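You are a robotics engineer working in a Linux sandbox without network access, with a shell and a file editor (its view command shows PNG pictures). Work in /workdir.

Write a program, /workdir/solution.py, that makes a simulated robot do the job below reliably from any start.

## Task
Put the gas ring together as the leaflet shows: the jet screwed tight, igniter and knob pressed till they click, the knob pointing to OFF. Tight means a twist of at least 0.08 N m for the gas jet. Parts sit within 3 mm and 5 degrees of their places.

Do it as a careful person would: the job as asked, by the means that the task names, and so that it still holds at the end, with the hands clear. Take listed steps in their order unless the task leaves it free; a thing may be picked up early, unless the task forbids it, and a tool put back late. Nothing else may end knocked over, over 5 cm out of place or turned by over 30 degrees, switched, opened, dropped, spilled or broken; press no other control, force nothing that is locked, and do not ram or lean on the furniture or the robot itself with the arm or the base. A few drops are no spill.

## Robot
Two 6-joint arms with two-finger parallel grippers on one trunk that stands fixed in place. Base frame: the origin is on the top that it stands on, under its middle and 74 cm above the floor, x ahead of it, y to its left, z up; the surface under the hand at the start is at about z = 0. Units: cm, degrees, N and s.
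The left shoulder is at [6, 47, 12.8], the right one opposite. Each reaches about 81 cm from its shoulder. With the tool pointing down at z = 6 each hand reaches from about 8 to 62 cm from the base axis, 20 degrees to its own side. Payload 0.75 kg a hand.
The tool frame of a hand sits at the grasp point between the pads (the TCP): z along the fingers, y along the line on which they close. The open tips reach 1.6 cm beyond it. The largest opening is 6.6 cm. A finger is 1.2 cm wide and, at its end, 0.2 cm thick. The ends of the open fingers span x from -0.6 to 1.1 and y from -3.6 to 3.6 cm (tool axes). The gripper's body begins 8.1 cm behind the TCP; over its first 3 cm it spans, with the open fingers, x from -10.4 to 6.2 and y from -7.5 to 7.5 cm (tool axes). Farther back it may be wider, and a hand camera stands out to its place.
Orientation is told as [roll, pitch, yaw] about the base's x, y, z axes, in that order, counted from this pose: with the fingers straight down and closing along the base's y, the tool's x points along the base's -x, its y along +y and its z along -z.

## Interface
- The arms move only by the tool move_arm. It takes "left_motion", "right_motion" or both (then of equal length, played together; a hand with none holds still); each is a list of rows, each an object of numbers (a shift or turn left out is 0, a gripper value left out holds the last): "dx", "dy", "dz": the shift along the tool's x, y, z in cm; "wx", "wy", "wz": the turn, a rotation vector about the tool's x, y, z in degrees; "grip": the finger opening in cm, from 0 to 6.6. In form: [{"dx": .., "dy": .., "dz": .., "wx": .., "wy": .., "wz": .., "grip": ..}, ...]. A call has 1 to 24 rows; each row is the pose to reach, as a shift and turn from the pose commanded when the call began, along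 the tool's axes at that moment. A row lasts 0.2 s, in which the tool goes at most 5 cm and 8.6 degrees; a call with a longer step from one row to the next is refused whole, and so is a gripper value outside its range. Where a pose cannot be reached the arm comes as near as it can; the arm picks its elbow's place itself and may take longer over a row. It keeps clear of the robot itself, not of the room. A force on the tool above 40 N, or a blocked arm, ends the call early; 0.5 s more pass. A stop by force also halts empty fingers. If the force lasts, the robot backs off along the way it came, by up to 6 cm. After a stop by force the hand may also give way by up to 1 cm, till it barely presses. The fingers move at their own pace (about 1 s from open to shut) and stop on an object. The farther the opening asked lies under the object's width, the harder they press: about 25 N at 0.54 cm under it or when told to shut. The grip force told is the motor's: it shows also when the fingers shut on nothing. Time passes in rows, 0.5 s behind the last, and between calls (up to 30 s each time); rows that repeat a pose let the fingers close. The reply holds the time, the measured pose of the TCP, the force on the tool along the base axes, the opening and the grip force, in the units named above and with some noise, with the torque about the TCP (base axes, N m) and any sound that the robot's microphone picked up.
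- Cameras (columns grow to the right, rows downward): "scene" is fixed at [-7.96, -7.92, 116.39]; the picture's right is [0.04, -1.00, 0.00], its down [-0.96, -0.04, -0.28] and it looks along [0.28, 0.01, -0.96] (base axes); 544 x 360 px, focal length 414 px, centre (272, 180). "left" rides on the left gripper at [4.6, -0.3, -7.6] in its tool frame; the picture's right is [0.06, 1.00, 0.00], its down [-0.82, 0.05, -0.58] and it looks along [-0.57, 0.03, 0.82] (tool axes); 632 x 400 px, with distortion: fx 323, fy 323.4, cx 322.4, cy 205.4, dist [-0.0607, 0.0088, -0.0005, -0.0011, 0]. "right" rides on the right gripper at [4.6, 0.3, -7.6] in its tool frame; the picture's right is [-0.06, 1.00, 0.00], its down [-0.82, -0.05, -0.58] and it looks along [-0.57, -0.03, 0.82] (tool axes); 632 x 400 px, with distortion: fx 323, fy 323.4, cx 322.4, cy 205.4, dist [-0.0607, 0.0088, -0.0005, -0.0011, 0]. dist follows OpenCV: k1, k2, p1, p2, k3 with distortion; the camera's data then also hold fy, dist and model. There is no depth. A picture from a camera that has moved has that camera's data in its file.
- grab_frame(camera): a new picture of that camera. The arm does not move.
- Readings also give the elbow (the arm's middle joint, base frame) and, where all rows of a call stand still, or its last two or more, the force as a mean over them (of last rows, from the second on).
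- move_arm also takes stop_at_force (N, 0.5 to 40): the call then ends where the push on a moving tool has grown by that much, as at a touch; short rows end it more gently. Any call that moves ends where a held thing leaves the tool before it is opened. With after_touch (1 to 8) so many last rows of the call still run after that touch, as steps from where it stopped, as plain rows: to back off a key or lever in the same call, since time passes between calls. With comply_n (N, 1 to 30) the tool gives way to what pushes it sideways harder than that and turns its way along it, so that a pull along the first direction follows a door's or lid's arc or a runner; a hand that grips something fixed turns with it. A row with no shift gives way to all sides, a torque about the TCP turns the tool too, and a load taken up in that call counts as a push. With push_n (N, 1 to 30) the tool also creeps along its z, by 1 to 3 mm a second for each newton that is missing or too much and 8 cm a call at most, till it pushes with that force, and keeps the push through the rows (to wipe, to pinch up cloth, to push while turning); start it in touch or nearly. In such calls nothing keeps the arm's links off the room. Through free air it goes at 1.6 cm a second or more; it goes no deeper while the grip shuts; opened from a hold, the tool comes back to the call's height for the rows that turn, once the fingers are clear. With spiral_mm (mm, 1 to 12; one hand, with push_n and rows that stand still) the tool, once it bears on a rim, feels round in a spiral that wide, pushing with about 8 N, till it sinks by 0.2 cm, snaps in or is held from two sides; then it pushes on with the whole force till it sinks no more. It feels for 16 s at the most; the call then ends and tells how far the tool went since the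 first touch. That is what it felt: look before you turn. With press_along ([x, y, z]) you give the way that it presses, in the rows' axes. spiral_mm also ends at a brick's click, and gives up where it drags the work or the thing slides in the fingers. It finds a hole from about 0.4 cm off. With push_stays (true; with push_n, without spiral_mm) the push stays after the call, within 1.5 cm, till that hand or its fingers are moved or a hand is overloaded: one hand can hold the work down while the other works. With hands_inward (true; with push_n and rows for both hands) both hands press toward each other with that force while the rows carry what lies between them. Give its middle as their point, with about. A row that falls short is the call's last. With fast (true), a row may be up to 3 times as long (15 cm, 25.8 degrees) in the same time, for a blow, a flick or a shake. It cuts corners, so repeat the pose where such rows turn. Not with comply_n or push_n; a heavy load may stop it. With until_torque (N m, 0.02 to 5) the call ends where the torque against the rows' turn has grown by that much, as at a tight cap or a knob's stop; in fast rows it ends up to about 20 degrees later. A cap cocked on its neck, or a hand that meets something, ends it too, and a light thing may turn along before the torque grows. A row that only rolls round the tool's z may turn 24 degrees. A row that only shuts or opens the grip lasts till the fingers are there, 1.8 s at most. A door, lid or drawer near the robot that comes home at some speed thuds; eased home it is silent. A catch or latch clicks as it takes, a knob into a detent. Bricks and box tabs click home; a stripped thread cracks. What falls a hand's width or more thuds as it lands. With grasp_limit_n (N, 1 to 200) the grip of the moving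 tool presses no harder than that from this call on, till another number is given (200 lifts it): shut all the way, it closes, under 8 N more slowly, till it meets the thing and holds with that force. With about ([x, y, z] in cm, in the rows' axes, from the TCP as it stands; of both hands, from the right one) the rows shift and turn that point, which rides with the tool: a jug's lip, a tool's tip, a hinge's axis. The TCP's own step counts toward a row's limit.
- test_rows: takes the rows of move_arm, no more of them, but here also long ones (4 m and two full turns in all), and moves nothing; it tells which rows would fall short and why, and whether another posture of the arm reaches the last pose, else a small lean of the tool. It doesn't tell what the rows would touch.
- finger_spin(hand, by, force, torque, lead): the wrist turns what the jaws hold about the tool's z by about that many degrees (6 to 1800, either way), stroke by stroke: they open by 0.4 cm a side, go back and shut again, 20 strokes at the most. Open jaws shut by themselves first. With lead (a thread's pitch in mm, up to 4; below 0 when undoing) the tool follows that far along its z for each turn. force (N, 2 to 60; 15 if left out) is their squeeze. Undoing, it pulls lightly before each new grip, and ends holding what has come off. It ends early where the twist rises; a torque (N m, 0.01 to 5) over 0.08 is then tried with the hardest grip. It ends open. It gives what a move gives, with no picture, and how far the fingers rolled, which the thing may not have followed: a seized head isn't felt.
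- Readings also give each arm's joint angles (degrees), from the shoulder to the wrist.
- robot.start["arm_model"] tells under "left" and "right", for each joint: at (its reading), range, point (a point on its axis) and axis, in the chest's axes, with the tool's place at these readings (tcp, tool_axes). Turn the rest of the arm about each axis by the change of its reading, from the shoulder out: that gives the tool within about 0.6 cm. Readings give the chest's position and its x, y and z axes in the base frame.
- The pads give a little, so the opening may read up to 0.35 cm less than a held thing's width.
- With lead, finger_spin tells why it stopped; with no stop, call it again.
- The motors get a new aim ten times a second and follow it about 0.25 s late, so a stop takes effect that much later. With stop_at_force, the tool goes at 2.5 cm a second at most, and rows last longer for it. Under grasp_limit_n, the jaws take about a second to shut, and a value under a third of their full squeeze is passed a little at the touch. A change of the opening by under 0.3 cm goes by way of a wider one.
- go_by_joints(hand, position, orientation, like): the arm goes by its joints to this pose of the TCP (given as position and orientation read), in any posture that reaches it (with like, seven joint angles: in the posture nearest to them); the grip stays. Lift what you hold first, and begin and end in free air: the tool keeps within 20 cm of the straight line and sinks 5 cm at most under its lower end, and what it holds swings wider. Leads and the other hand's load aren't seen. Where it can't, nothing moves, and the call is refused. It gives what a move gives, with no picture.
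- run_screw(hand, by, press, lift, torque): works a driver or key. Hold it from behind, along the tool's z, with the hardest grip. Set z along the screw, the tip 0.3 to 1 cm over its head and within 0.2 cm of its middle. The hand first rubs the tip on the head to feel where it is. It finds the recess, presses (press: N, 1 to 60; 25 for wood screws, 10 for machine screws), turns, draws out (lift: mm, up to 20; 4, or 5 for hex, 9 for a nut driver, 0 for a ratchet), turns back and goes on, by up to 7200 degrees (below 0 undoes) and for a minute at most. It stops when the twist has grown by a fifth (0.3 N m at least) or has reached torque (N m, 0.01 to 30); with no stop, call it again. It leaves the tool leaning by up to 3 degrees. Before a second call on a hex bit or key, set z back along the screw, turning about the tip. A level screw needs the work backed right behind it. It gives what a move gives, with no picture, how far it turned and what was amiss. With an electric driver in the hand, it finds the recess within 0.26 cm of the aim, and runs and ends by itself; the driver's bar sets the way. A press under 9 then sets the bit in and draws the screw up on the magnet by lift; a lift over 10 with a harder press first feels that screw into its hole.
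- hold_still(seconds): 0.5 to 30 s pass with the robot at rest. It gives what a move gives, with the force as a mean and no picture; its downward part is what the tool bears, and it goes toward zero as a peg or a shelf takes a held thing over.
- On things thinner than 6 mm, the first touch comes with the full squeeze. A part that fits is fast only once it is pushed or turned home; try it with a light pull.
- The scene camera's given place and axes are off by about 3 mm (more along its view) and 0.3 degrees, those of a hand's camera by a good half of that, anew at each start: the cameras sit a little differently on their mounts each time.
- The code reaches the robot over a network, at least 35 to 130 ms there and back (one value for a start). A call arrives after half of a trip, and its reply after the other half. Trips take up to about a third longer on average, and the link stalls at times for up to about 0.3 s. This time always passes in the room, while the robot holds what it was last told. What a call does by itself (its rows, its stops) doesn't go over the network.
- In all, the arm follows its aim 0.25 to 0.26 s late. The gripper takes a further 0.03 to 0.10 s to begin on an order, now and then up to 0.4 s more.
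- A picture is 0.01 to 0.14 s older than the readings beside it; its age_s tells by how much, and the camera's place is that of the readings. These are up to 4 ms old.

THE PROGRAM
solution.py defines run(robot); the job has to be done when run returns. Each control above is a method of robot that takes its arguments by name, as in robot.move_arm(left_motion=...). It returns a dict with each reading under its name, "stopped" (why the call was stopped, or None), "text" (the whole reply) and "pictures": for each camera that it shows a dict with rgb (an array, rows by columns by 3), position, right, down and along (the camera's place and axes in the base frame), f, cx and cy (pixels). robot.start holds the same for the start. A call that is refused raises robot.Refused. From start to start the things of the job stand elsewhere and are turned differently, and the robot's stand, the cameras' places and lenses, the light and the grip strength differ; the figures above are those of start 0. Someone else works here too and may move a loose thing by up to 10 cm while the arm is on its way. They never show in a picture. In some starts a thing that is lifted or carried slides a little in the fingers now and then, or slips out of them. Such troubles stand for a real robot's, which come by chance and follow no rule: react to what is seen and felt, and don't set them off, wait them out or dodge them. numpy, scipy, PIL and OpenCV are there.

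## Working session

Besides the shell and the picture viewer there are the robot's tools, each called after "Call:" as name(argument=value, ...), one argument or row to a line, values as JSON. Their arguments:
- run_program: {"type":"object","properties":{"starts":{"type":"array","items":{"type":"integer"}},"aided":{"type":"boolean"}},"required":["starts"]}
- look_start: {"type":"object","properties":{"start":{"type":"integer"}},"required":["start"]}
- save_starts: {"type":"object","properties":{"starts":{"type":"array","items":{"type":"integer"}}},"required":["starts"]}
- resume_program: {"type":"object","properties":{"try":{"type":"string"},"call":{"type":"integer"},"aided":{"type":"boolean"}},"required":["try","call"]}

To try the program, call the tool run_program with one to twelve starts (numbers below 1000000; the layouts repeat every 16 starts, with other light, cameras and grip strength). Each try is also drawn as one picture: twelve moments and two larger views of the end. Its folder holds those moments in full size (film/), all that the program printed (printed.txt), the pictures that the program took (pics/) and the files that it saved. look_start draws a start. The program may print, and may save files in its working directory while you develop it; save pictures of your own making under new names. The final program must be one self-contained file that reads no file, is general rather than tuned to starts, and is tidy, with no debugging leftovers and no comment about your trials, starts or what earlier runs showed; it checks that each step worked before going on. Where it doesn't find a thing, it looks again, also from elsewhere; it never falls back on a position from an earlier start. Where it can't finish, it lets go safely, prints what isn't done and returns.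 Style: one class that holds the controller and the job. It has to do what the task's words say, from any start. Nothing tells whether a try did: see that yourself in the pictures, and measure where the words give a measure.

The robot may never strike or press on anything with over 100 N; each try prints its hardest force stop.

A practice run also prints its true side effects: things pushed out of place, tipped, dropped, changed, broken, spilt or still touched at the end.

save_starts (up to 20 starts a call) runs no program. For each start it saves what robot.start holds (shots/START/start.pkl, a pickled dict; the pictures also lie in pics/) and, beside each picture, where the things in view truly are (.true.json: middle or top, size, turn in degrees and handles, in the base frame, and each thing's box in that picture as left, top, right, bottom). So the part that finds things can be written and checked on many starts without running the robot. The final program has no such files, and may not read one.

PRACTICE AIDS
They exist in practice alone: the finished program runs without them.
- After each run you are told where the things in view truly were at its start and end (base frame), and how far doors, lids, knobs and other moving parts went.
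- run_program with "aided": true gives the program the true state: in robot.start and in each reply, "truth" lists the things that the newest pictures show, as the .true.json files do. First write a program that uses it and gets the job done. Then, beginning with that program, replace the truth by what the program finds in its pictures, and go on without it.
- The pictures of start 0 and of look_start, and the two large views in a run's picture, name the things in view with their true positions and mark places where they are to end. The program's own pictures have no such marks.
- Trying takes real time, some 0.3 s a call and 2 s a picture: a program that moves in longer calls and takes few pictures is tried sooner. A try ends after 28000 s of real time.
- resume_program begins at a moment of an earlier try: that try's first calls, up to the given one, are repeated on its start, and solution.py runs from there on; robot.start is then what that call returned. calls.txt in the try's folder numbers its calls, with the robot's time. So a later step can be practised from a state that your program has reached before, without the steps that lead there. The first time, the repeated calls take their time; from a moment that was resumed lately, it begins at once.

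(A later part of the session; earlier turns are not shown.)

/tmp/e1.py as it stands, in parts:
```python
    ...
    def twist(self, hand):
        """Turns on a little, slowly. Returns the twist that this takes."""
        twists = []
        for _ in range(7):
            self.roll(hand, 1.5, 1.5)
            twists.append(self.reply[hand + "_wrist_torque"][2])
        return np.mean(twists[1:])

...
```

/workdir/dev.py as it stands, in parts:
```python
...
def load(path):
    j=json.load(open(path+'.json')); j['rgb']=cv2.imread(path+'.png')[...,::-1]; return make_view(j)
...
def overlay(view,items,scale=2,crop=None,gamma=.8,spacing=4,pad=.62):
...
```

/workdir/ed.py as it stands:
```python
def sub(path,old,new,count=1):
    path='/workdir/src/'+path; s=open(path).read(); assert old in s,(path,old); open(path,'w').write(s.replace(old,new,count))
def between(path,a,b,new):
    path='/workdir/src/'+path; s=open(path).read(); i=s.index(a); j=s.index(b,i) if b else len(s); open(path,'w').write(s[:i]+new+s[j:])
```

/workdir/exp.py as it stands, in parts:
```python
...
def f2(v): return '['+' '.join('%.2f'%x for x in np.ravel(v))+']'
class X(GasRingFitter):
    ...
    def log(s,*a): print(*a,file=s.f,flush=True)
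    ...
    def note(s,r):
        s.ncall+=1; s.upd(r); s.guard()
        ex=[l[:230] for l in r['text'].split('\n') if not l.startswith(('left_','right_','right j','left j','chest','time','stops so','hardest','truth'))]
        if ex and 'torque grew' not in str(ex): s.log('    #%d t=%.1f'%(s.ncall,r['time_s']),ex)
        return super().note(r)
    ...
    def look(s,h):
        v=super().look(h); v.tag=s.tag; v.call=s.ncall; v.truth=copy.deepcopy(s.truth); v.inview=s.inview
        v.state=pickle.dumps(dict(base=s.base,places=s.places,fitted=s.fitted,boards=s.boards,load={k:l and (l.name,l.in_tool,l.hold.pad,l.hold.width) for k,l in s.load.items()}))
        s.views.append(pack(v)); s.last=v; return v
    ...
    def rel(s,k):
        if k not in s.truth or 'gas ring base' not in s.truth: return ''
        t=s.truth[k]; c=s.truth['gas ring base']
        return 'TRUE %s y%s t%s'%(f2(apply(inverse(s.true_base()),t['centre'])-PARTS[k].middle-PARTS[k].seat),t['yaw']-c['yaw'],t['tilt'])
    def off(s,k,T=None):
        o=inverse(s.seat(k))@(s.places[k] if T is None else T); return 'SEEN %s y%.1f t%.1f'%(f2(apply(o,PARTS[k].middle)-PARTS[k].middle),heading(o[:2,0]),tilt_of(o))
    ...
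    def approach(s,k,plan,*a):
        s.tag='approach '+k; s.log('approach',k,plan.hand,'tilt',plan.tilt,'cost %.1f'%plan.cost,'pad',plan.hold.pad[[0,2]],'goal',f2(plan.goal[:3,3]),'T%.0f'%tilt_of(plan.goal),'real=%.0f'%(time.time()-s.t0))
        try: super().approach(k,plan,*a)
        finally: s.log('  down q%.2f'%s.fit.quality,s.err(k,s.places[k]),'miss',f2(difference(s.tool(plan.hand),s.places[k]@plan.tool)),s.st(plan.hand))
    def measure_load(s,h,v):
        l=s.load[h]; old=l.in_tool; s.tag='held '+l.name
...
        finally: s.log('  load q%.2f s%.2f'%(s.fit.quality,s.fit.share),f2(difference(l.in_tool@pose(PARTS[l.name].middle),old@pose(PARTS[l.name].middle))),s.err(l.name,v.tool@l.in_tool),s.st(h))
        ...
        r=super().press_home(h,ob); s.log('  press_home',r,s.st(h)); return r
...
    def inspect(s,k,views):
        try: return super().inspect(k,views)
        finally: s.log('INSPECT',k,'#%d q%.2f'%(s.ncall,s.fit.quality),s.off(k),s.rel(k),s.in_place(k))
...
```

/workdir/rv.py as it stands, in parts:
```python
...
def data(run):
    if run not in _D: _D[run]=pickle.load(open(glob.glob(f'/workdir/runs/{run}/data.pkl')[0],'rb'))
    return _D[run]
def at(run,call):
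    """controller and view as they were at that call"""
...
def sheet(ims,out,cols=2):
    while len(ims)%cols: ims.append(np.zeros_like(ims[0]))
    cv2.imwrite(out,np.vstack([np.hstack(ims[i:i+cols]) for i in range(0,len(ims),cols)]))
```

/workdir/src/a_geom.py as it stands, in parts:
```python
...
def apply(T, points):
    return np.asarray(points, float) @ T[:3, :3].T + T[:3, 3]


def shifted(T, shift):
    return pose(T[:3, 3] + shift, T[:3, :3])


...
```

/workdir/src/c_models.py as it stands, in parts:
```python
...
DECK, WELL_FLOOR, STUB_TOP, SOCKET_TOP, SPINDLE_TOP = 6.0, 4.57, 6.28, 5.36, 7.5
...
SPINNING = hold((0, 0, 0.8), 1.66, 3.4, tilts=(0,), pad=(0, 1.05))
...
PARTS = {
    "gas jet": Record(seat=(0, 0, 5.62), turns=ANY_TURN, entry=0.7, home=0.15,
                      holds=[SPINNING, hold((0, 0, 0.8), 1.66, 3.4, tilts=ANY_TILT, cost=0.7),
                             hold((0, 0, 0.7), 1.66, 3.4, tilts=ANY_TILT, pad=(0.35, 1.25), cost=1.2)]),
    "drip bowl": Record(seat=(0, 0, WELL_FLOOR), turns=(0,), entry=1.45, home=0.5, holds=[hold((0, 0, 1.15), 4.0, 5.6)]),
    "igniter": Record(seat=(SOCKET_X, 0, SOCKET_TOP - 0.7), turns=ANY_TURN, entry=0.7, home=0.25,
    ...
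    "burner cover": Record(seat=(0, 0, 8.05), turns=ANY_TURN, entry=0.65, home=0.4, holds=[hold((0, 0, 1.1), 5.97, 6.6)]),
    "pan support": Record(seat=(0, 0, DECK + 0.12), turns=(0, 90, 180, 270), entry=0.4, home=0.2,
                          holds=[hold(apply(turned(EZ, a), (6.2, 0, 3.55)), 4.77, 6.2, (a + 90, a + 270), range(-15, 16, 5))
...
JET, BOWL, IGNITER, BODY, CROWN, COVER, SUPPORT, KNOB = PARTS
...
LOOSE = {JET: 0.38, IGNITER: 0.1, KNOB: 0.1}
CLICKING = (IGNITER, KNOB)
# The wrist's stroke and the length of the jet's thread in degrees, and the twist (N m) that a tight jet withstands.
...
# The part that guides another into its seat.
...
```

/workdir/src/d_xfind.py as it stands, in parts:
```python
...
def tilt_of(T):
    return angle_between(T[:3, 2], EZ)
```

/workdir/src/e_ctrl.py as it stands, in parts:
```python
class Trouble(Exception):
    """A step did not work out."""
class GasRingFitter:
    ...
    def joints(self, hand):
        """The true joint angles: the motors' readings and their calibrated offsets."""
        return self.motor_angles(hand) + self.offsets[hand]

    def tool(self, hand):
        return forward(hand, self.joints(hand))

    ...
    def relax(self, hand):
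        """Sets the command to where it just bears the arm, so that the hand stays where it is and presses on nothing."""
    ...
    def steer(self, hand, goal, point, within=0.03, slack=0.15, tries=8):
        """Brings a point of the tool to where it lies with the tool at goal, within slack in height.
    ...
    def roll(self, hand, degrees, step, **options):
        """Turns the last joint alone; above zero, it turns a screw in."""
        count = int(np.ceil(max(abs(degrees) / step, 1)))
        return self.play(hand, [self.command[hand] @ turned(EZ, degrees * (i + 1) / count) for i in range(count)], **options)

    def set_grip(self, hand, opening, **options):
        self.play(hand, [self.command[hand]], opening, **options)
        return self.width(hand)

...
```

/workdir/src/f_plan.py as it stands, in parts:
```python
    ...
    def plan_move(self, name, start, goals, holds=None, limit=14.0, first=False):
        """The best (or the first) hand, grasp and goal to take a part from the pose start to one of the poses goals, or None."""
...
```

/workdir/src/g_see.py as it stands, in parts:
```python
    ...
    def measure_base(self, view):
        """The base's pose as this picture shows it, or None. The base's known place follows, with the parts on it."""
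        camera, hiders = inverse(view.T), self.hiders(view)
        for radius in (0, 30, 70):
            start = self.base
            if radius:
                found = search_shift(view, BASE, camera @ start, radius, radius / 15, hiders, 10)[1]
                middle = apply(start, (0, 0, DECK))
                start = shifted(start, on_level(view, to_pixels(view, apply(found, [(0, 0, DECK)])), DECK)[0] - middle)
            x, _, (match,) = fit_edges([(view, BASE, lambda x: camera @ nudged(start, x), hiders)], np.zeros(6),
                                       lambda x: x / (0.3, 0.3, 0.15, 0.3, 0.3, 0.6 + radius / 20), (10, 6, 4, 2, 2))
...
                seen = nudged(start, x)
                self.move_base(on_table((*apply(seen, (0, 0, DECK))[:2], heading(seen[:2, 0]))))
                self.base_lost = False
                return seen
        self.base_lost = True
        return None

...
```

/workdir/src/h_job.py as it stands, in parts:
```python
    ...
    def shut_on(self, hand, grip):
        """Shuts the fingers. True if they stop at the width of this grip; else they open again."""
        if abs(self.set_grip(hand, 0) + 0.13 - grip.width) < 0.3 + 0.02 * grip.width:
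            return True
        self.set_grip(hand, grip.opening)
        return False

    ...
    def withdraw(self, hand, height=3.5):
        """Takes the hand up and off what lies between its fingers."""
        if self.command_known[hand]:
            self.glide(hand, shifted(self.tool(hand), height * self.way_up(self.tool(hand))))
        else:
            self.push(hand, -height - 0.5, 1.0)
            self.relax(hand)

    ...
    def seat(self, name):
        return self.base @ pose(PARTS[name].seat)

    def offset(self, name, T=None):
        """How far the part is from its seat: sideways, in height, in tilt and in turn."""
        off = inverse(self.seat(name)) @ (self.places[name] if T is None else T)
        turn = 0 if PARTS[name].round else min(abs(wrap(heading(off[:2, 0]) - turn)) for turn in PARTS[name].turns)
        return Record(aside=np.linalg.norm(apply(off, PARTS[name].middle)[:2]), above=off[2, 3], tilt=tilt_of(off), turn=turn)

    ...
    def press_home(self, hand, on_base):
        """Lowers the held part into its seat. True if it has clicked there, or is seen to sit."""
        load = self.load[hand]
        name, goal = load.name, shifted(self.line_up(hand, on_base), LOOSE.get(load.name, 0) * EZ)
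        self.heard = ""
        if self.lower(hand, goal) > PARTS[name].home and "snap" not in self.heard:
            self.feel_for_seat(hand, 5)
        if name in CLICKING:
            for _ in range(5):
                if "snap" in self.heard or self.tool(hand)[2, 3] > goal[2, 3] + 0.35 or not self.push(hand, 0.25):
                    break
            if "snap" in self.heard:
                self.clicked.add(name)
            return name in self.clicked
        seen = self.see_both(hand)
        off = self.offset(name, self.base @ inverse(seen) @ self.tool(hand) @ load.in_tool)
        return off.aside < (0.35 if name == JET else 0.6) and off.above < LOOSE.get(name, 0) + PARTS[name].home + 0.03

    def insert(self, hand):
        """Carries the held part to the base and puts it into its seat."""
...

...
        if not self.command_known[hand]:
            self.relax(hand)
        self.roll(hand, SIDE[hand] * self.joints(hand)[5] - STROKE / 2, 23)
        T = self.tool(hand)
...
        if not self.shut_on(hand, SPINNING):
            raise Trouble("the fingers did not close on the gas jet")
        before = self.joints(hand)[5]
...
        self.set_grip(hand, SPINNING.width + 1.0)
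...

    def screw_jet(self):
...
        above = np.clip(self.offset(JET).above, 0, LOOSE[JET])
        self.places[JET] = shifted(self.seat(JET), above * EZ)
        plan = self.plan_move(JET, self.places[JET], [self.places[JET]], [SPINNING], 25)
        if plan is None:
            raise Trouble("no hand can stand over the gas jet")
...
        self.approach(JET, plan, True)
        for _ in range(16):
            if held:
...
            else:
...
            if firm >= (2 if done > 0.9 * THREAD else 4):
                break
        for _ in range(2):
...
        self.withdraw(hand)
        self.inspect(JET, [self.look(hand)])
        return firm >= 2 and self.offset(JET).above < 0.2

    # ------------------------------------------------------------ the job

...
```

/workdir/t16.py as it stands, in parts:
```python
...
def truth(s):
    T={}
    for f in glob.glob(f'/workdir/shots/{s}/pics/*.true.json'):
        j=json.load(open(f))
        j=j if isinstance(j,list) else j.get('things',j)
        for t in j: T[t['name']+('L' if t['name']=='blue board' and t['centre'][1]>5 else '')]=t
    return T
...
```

Call:
resume_program(
  try="029_start13",
  call=112,
  aided=true,
)

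```text
start 13: the program ran to its end; ended at 392 s after 161 calls; force stops 0; side effects: none; picture: runs/030_start13/film.png
truly, at the start (base frame, cm): gas ring base middle [35.0, 9.0, 3.8], turned -90.0 degrees; drip bowl middle [45.2, -24.7, 1.9], turned -160.0 degrees; burner body middle [16.4, -21.5, 1.7], turned -100.0 degrees; flame crown middle [30.9, -32.6, 1.7], turned 114.0 degrees; burner cover middle [20.8, -7.4, 0.7], turned 176.0 degrees; pan support middle [40.9, 40.0, 3.4], turned -105.0 degrees; gas jet middle [15.6, 35.2, 0.9], turned 129.0 degrees; igniter middle [38.5, 26.2, 1.7], turned 139.0 degrees; control knob middle [22.4, 38.7, 2.2], turned -28.0 degrees; blue board middle [36.8, 42.1, 1.0], turned -105.0 degrees; blue board middle [36.5, -20.5, 0.5], turned -78.0 degrees; leaflet middle [60.5, 9.0, 13.3], turned -90.0 degrees
truly, at the end (base frame, cm): gas ring base middle [34.8, 9.3, 3.8], turned -90.0 degrees; drip bowl middle [45.2, -24.7, 1.9], turned -160.0 degrees; burner body middle [16.4, -21.5, 1.7], turned -100.0 degrees; flame crown middle [30.9, -32.6, 1.7], turned 114.0 degrees; burner cover middle [20.8, -7.4, 0.7], turned 176.0 degrees; pan support middle [40.9, 40.0, 3.4], turned -105.0 degrees; gas jet middle [36.5, 9.3, 6.5], turned 116.0 degrees; igniter middle [38.5, 26.2, 1.7], turned 139.0 degrees; control knob middle [22.4, 38.7, 2.2], turned -28.0 degrees; leaflet middle [60.5, 9.0, 13.3], turned -90.0 degrees; blue board middle [36.5, -20.5, 0.5], turned -78.0 degrees; blue board middle [36.8, 42.1, 1.0], turned -105.0 degrees
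```

```bash
cd /workdir; cut -c1-260 runs/030_start13/log.txt
```

```text
start        q6 143.7 lag 0.00 pad [0.07 0.02 0.83] w1.57 G 25.9 Tq 0.01 y81.0
stroke False q6 -83.7 lag 0.00 pad [0.05 -0.05 0.74] w1.56 G 25.9 Tq -0.15 y208.0
open         q6 -82.7 lag 0.99 pad [0.05 -0.05 0.73] w2.68 G 0.1 Tq 0.05 y208.0
phase        q6 99.8 lag -0.22 pad [0.01 -0.07 0.81] w1.58 G 26.3 Tq 0.01 y208.0
phase        q6 97.3 lag 0.01 pad [0.01 -0.07 0.85] w1.59 G 26.2 Tq 0.02 y208.0
phase        q6 94.1 lag 0.12 pad [-0.02 -0.12 0.76] w1.56 G 26.1 Tq 0.03 y208.0
phase        q6 91.0 lag 0.03 pad [0.00 -0.09 0.78] w1.61 G 26.0 Tq 0.01 y208.0
phase        q6 88.0 lag -0.01 pad [0.01 -0.08 0.80] w1.59 G 26.2 Tq 0.02 y208.0
phase        q6 84.9 lag -0.15 pad [-0.00 -0.08 0.87] w1.60 G 26.2 Tq 0.07 y208.0
phase        q6 82.2 lag 0.11 pad [0.02 -0.05 0.86] w1.62 G 25.4 Tq -0.01 y208.0
phase        q6 78.8 lag -0.03 pad [-0.00 -0.06 0.89] w1.62 G 26.3 Tq 0.0 y208.0
phase        q6 76.0 lag -0.10 pad [0.03 -0.06 0.89] w1.60 G 26.2 Tq 0.0 y208.0
phase        q6 72.8 lag -0.27 pad [-0.03 -0.06 0.88] w1.59 G 25.8 Tq -0.01 y208.0
phase        q6 70.1 lag -0.15 pad [0.05 -0.02 0.85] w1.60 G 25.7 Tq -0.01 y208.0
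phase        q6 67.0 lag -0.12 pad [0.07 -0.02 0.86] w1.59 G 26.4 Tq 0.03 y208.0
t0.06 s2 STOP q6 98.2 lag 0.00 pad [0.00 -0.08 0.84] w1.57 G 26.4 Tq -0.19 y208.0
t0.06 s8 STOP q6 97.3 lag 0.00 pad [0.05 -0.03 0.85] w1.58 G 26.2 Tq -0.17 y209.0
t0.08 s2 STOP q6 97.5 lag 0.00 pad [0.09 0.01 0.88] w1.57 G 26.1 Tq -0.07 y209.0
t0.08 s8 STOP q6 96.4 lag 0.00 pad [0.15 0.06 0.97] w1.59 G 25.7 Tq -0.15 y209.0
t0.10 s2 STOP q6 95.7 lag 0.00 pad [0.20 0.12 1.01] w1.58 G 25.2 Tq -0.04 y208.0
t0.10 s8 STOP q6 95.0 lag 0.00 pad [0.23 0.16 1.01] w1.58 G 26.7 Tq -0.18 y207.0
t0.12 s2 STOP q6 92.2 lag 0.00 pad [0.24 0.16 1.03] w1.58 G 25.9 Tq 0.0 y207.0
t0.12 s8 STOP q6 92.3 lag 0.00 pad [0.33 0.21 1.03] w1.56 G 26.0 Tq -0.15 y205.0
t0.15 s2 STOP q6 88.0 lag 0.00 pad [0.42 0.28 1.05] w1.60 G 26.1 Tq -0.03 y204.0
t0.15 s8 STOP q6 88.1 lag 0.00 pad [0.63 0.44 1.08] w1.60 G 25.8 Tq -0.09 y204.0
t0.20 s2 thru q6 77.3 lag 1.28 pad [0.90 0.45 1.06] w1.59 G 26.4 Tq 0.17 y204.0
t0.20 s8 thru q6 77.3 lag 1.12 pad [0.96 0.49 1.05] w1.60 G 26.2 Tq 0.14 y204.0
grip         q6 99.6 lag -0.32 pad [0.63 0.68 1.04] w1.60 G 26.1 Tq -0.04 y204.0
 fwd         q6 98.5 lag 0.58 pad [0.64 0.66 1.06] w1.60 G 26.1 Tq 0.08 y204.0
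 fwd         q6 96.6 lag 0.69 pad [0.65 0.63 1.05] w1.60 G 26.1 Tq 0.02 y204.0
 fwd         q6 94.5 lag 0.60 pad [0.65 0.60 1.08] w1.60 G 26.1 Tq 0.1 y204.0
 fwd         q6 92.7 lag 0.81 pad [0.67 0.59 1.08] w1.60 G 26.4 Tq 0.14 y204.0
 fwd         q6 90.8 lag 0.93 pad [0.69 0.58 1.09] w1.56 G 25.6 Tq 0.12 y204.0
 fwd         q6 88.8 lag 0.84 pad [0.69 0.55 1.08] w1.58 G 26.3 Tq 0.14 y204.0
 fwd         q6 87.3 lag 1.34 pad [0.71 0.51 1.06] w1.58 G 25.5 Tq 0.18 y204.0
 fwd         q6 85.1 lag 1.15 pad [0.76 0.50 1.07] w1.58 G 26.0 Tq 0.18 y204.0
 fwd         q6 83.1 lag 1.26 pad [0.78 0.51 1.07] w1.59 G 26.1 Tq 0.19 y204.0
 fwd         q6 81.2 lag 1.37 pad [0.81 0.50 1.06] w1.59 G 25.9 Tq 0.18 y204.0
 fwd         q6 79.3 lag 1.47 pad [0.85 0.49 1.06] w1.59 G 25.9 Tq 0.21 y204.0
 fwd         q6 77.0 lag 1.18 pad [0.89 0.47 1.07] w1.58 G 25.7 Tq 0.17 y204.0
 fwd         q6 74.5 lag 0.69 pad [0.95 0.45 1.08] w1.56 G 26.0 Tq 0.07 y204.0
 fwd         q6 73.0 lag 1.20 pad [0.98 0.43 1.08] w1.55 G 26.1 Tq 0.16 y204.0
grip         q6 99.5 lag -0.55 pad [0.56 0.60 1.02] w1.58 G 26.2 Tq -0.07 y204.0
 back        q6 99.7 lag -1.85 pad [0.56 0.60 1.02] w1.58 G 25.9 Tq -0.21 y204.0
 back        q6 101.3 lag -1.76 pad [0.56 0.62 1.02] w1.59 G 26.1 Tq -0.19 y205.0
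 back        q6 103.0 lag -1.57 pad [0.56 0.65 1.03] w1.59 G 26.1 Tq -0.19 y205.0
 back        q6 104.1 lag -1.98 pad [0.55 0.67 1.05] w1.60 G 25.7 Tq -0.22 y204.0
 back        q6 105.7 lag -1.89 pad [0.53 0.70 1.04] w1.60 G 26.1 Tq -0.24 y204.0
 back        q6 107.1 lag -2.00 pad [0.52 0.72 1.04] w1.60 G 26.4 Tq -0.18 y205.0
 back        q6 108.7 lag -1.91 pad [0.52 0.76 1.04] w1.60 G 25.9 Tq -0.27 y205.0
 back        q6 110.7 lag -1.43 pad [0.51 0.80 1.04] w1.60 G 25.8 Tq -0.22 y204.0
 back        q6 111.9 lag -1.64 pad [0.50 0.81 1.03] w1.59 G 26.3 Tq -0.23 y204.0
 back        q6 113.1 lag -2.05 pad [0.49 0.83 1.03] w1.59 G 25.8 Tq -0.27 y204.0
 back        q6 115.0 lag -1.66 pad [0.46 0.86 1.03] w1.56 G 26.5 Tq -0.21 y204.0
 back        q6 115.8 lag -2.37 pad [0.46 0.87 1.00] w1.56 G 26.0 Tq -0.27 y204.0
spin 0.10    q6 107.0 lag 0.00 pad [0.49 0.66 0.83] w2.58 G 0.1 Tq 0.01 y205.0
['fingers rolled: 8.0', 'strokes: 2', 'stopped: the twist at the wrist rose to the torque asked for']
spin 0.15    q6 88.5 lag 0.00 pad [0.79 0.64 0.64] w2.68 G 0.0 Tq 0.02 y205.0
['fingers rolled: 15.0', 'strokes: 2', 'stopped: the twist at the wrist rose to the torque asked for']
spin 0.30    q6 83.5 lag 0.00 pad [1.61 1.44 0.17] w0.01 G 20.3 Tq 0.0 y206.0
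['fingers rolled: 28.0', 'strokes: 1', 'stopped: the grip shut on nothing']
```

```bash
cd /workdir
cat > /tmp/e6.py <<'EOF'
import sys; sys.path.insert(0,'/workdir')
from ed import *
between('h_job.py','    def grip_jet(self, hand):','    # ------------------------------------------------------------ the job','''    def twist_jet(self, hand, degrees, step, **options):
        """One stroke: the wrist winds back, the fingers centre and shut on the jet, turn and open.
        Returns how far they turned, and whether the torque stopped them."""
        if not self.command_known[hand]:
            self.relax(hand)
        self.roll(hand, SIDE[hand] * self.joints(hand)[5] - STROKE / 2, 23)
        T = self.tool(hand)
        self.steer(hand, shifted(T, apply(self.places[JET], SPINNING.point) - apply(T, SPINNING.pad)), SPINNING.pad, 0.1, 0.15, 3)
        if not self.shut_on(hand, SPINNING):
            raise Trouble("the fingers did not close on the gas jet")
        before = self.joints(hand)[5]
        held = not self.roll(hand, degrees, step, **options)
        self.set_grip(hand, SPINNING.width + 1.0)
        return abs(self.joints(hand)[5] - before), held

    def screw_jet(self):
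        """Turns the jet, which rests on its stub, until it withstands the twist in one fresh grip after another.
        A stop by torque swings the wrist back a little, so the last strokes have none. True if the jet is then seen to be down."""
        above = np.clip(self.offset(JET).above, 0, LOOSE[JET])
        self.places[JET] = shifted(self.seat(JET), above * EZ)
        plan = self.plan_move(JET, self.places[JET], [self.places[JET]], [SPINNING], 25)
        if plan is None:
            raise Trouble("no hand can stand over the gas jet")
        hand, firm, held, done = plan.hand, 0, False, 0.0
        self.approach(JET, plan, True)
        for _ in range(16):
            if held:
                degrees, held = self.twist_jet(hand, 24, 3, until_torque=TIGHT)
                firm = firm + 1 if held else 0
            else:
                degrees, held = self.twist_jet(hand, STROKE, 12, until_torque=0.06)
            done += degrees
            self.places[JET] = shifted(self.seat(JET), max(above - LOOSE[JET] * done / THREAD, 0) * EZ)
            if firm >= (2 if done > 0.9 * THREAD else 4):
                break
        for _ in range(2):
            self.twist_jet(hand, 15, 7.5)
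        self.withdraw(hand)
        self.inspect(JET, [self.look(hand)])
        return firm >= 2 and self.offset(JET).above < 0.2

''')
sub('c_models.py','''and the twist (N m) that the wrist reads on a tight jet at least.
STROKE, THREAD, FIRM = 288, 1080, 0.1''','''and the twist (N m) that a tight jet withstands.
STROKE, THREAD, TIGHT = 288, 1080, 0.09''')
sub('c_models.py','"pan support": Record(seat=(0, 0, DECK), turns=(0, 90, 180, 270), entry=0.5, home=0.28','"pan support": Record(seat=(0, 0, DECK + 0.12), turns=(0, 90, 180, 270), entry=0.4, home=0.2')
sub('h_job.py','return off.aside < 0.35 and off.above','return off.aside < (0.35 if name == JET else 0.6) and off.above')
sub('g_see.py','if match.share > 0.55 and match.count > 30:','if match.share > (0.55 if radius else 0.5) and match.count > (30 if radius else 12):')
EOF
python3 /tmp/e6.py
python3 - <<'EOF'
s=open('/workdir/exp.py').read()
a=s.index("    def twist(s,h):"); b=s.index("    def inspect(s,k,views):")
s=s[:a]+"""    def twist_jet(s,h,*a,**k):
        r=super().twist_jet(h,*a,**k); s.log('  twist',a,'%.0f'%r[0],r[1],f2(apply(s.tool(h),SPINNING.pad)-apply(s.seat(JET),SPINNING.point)),'#%d'%s.ncall,s.rel(JET)[15:]); return r
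"""+s[b:]
s=s.replace("        try: return super().measure_load(h,v)","        try: s.fit=super().measure_load(h,v); return s.fit")
s=s.replace("        if ex: s.log(","        if ex and 'torque grew' not in str(ex): s.log(")
open('/workdir/exp.py','w').write(s)
EOF
cat > /tmp/t.py <<'EOF'
import sys; sys.path.insert(0,'/workdir')
from rv import *
import exp,dev
ims=[]
for run,c in (('029_start13',784),('029_start13',792),('029_start13',794),('029_start13',798),('029_start13',809),('029_start13',814)):
    c=min((v['call'] for v in data(run)['views']),key=lambda x:abs(x-c)); s,v=at(run,c); l=s.load[v.hand]
    if l:
        rf=s.refine
        def spy(*a,**k):
            f=rf(*a,**k); print('      q%.2f'%f.quality,apply(f.T,PARTS[COVER].middle)-v.truth[COVER]['centre'],round(tilt_of(f.T))); return f
        if c==798: s.refine=spy
        f=s.measure_load(v.hand,v); T=f.T; print(c,f.quality,apply(T,PARTS[COVER].middle)-v.truth[COVER]['centre'])
    else: T=s.places[COVER]
    ims.append(overlay(v,[(PARTS[COVER].solids,T)],crop=500,spacing=14,gamma=.5,pad=.75))
sheet(ims,'v/a.png',3)
EOF
python3 /tmp/t.py
```

```text
792 0.7078572811880003 [ 1.33 -0.14 -0.16]
794 0.5472405829085416 [ 0.99 -0.09  0.07]
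      q0.35 [ 0.96 -0.08  0.12] 0
      q0.33 [ 1.04 -0.09 -0.02] 2
      q0.30 [ 1.   -0.13 -0.68] 0
      q0.36 [ 0.91 -0.15 -0.05] 6
      q0.35 [ 1.1  -0.05  0.13] 3
      q0.37 [ 1.11 -0.04  0.04] 1
      q0.44 [ 0.76 -0.13  0.22] 2
      q0.22 [ 1.34 -0.08 -0.3 ] 2
      q0.26 [ 0.55 -0.17 -0.47] 0
      q0.29 [ 0.91 -0.08 -0.1 ] 15
      q0.17 [ 1.05 -0.06  0.14] 16
      q0.37 [ 1.09 -0.05  0.12] 3
798 0.4446342569723517 [ 0.76 -0.13  0.22]
809 0.5413036380201492 [ 1.1  -0.03  0.19]
814 0.460648943959526 [ 1.07 -0.02  0.04]
```

View /workdir/v/a.png

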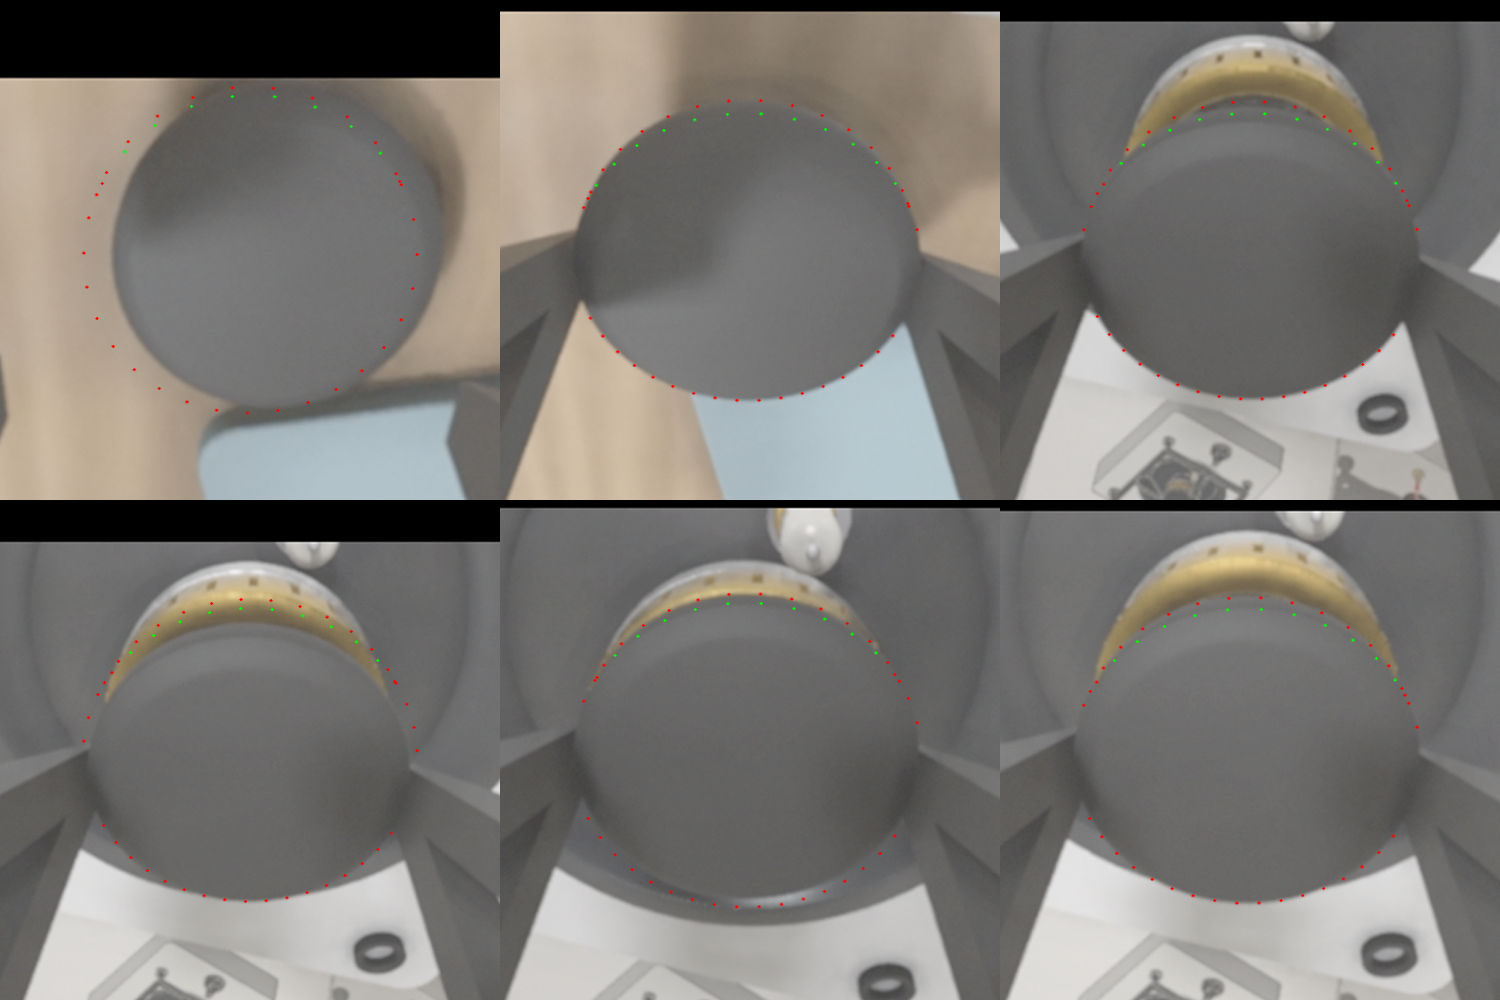

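```bash
cd /workdir; ls; wc -l src/*.py
```

```text
B.pkl
R.pkl
__pycache__
ba0.pkl
ba0.py
baseP.pkl
basefits2.pkl
bound.pkl
dev.py
ds.py
e_sink.py
ed.py
exp.py
exp2.py
layouts.pkl
lib0.py
lib1.py
mont.py
mount.pkl
pics
runs
rv.py
shapefit.py
shots
solution.py
src
src_bak1
start0
t1.py
t10.py
t11.py
t12.py
t13.py
t14.py
t15.py
t16.py
t17.py
t18.py
t19.py
t2.py
t20.py
t21.py
t22.py
t23.py
t24.py
t25.py
t26.py
t27.py
t28.py
t29.py
t3.py
t30.py
t31.py
t32.py
t33.py
t34.py
t35.py
t36.py
t37.py
t38.py
t39.py
t4.py
t40.py
t41.py
t42.py
t43.py
t44.py
t45.py
t46.py
t47.py
t48.py
t5.py
t6.py
t7.py
t8.py
t9.py
v
   274 src/a_geom.py
    64 src/b_kin.py
   164 src/c_models.py
   116 src/d_vision.py
   100 src/d_world.py
   157 src/d_xfind.py
   271 src/e_ctrl.py
   203 src/f_plan.py
   108 src/g_see.py
   274 src/g_survey.py
   300 src/h_job.py
     4 src/z_run.py
  2035 total
```

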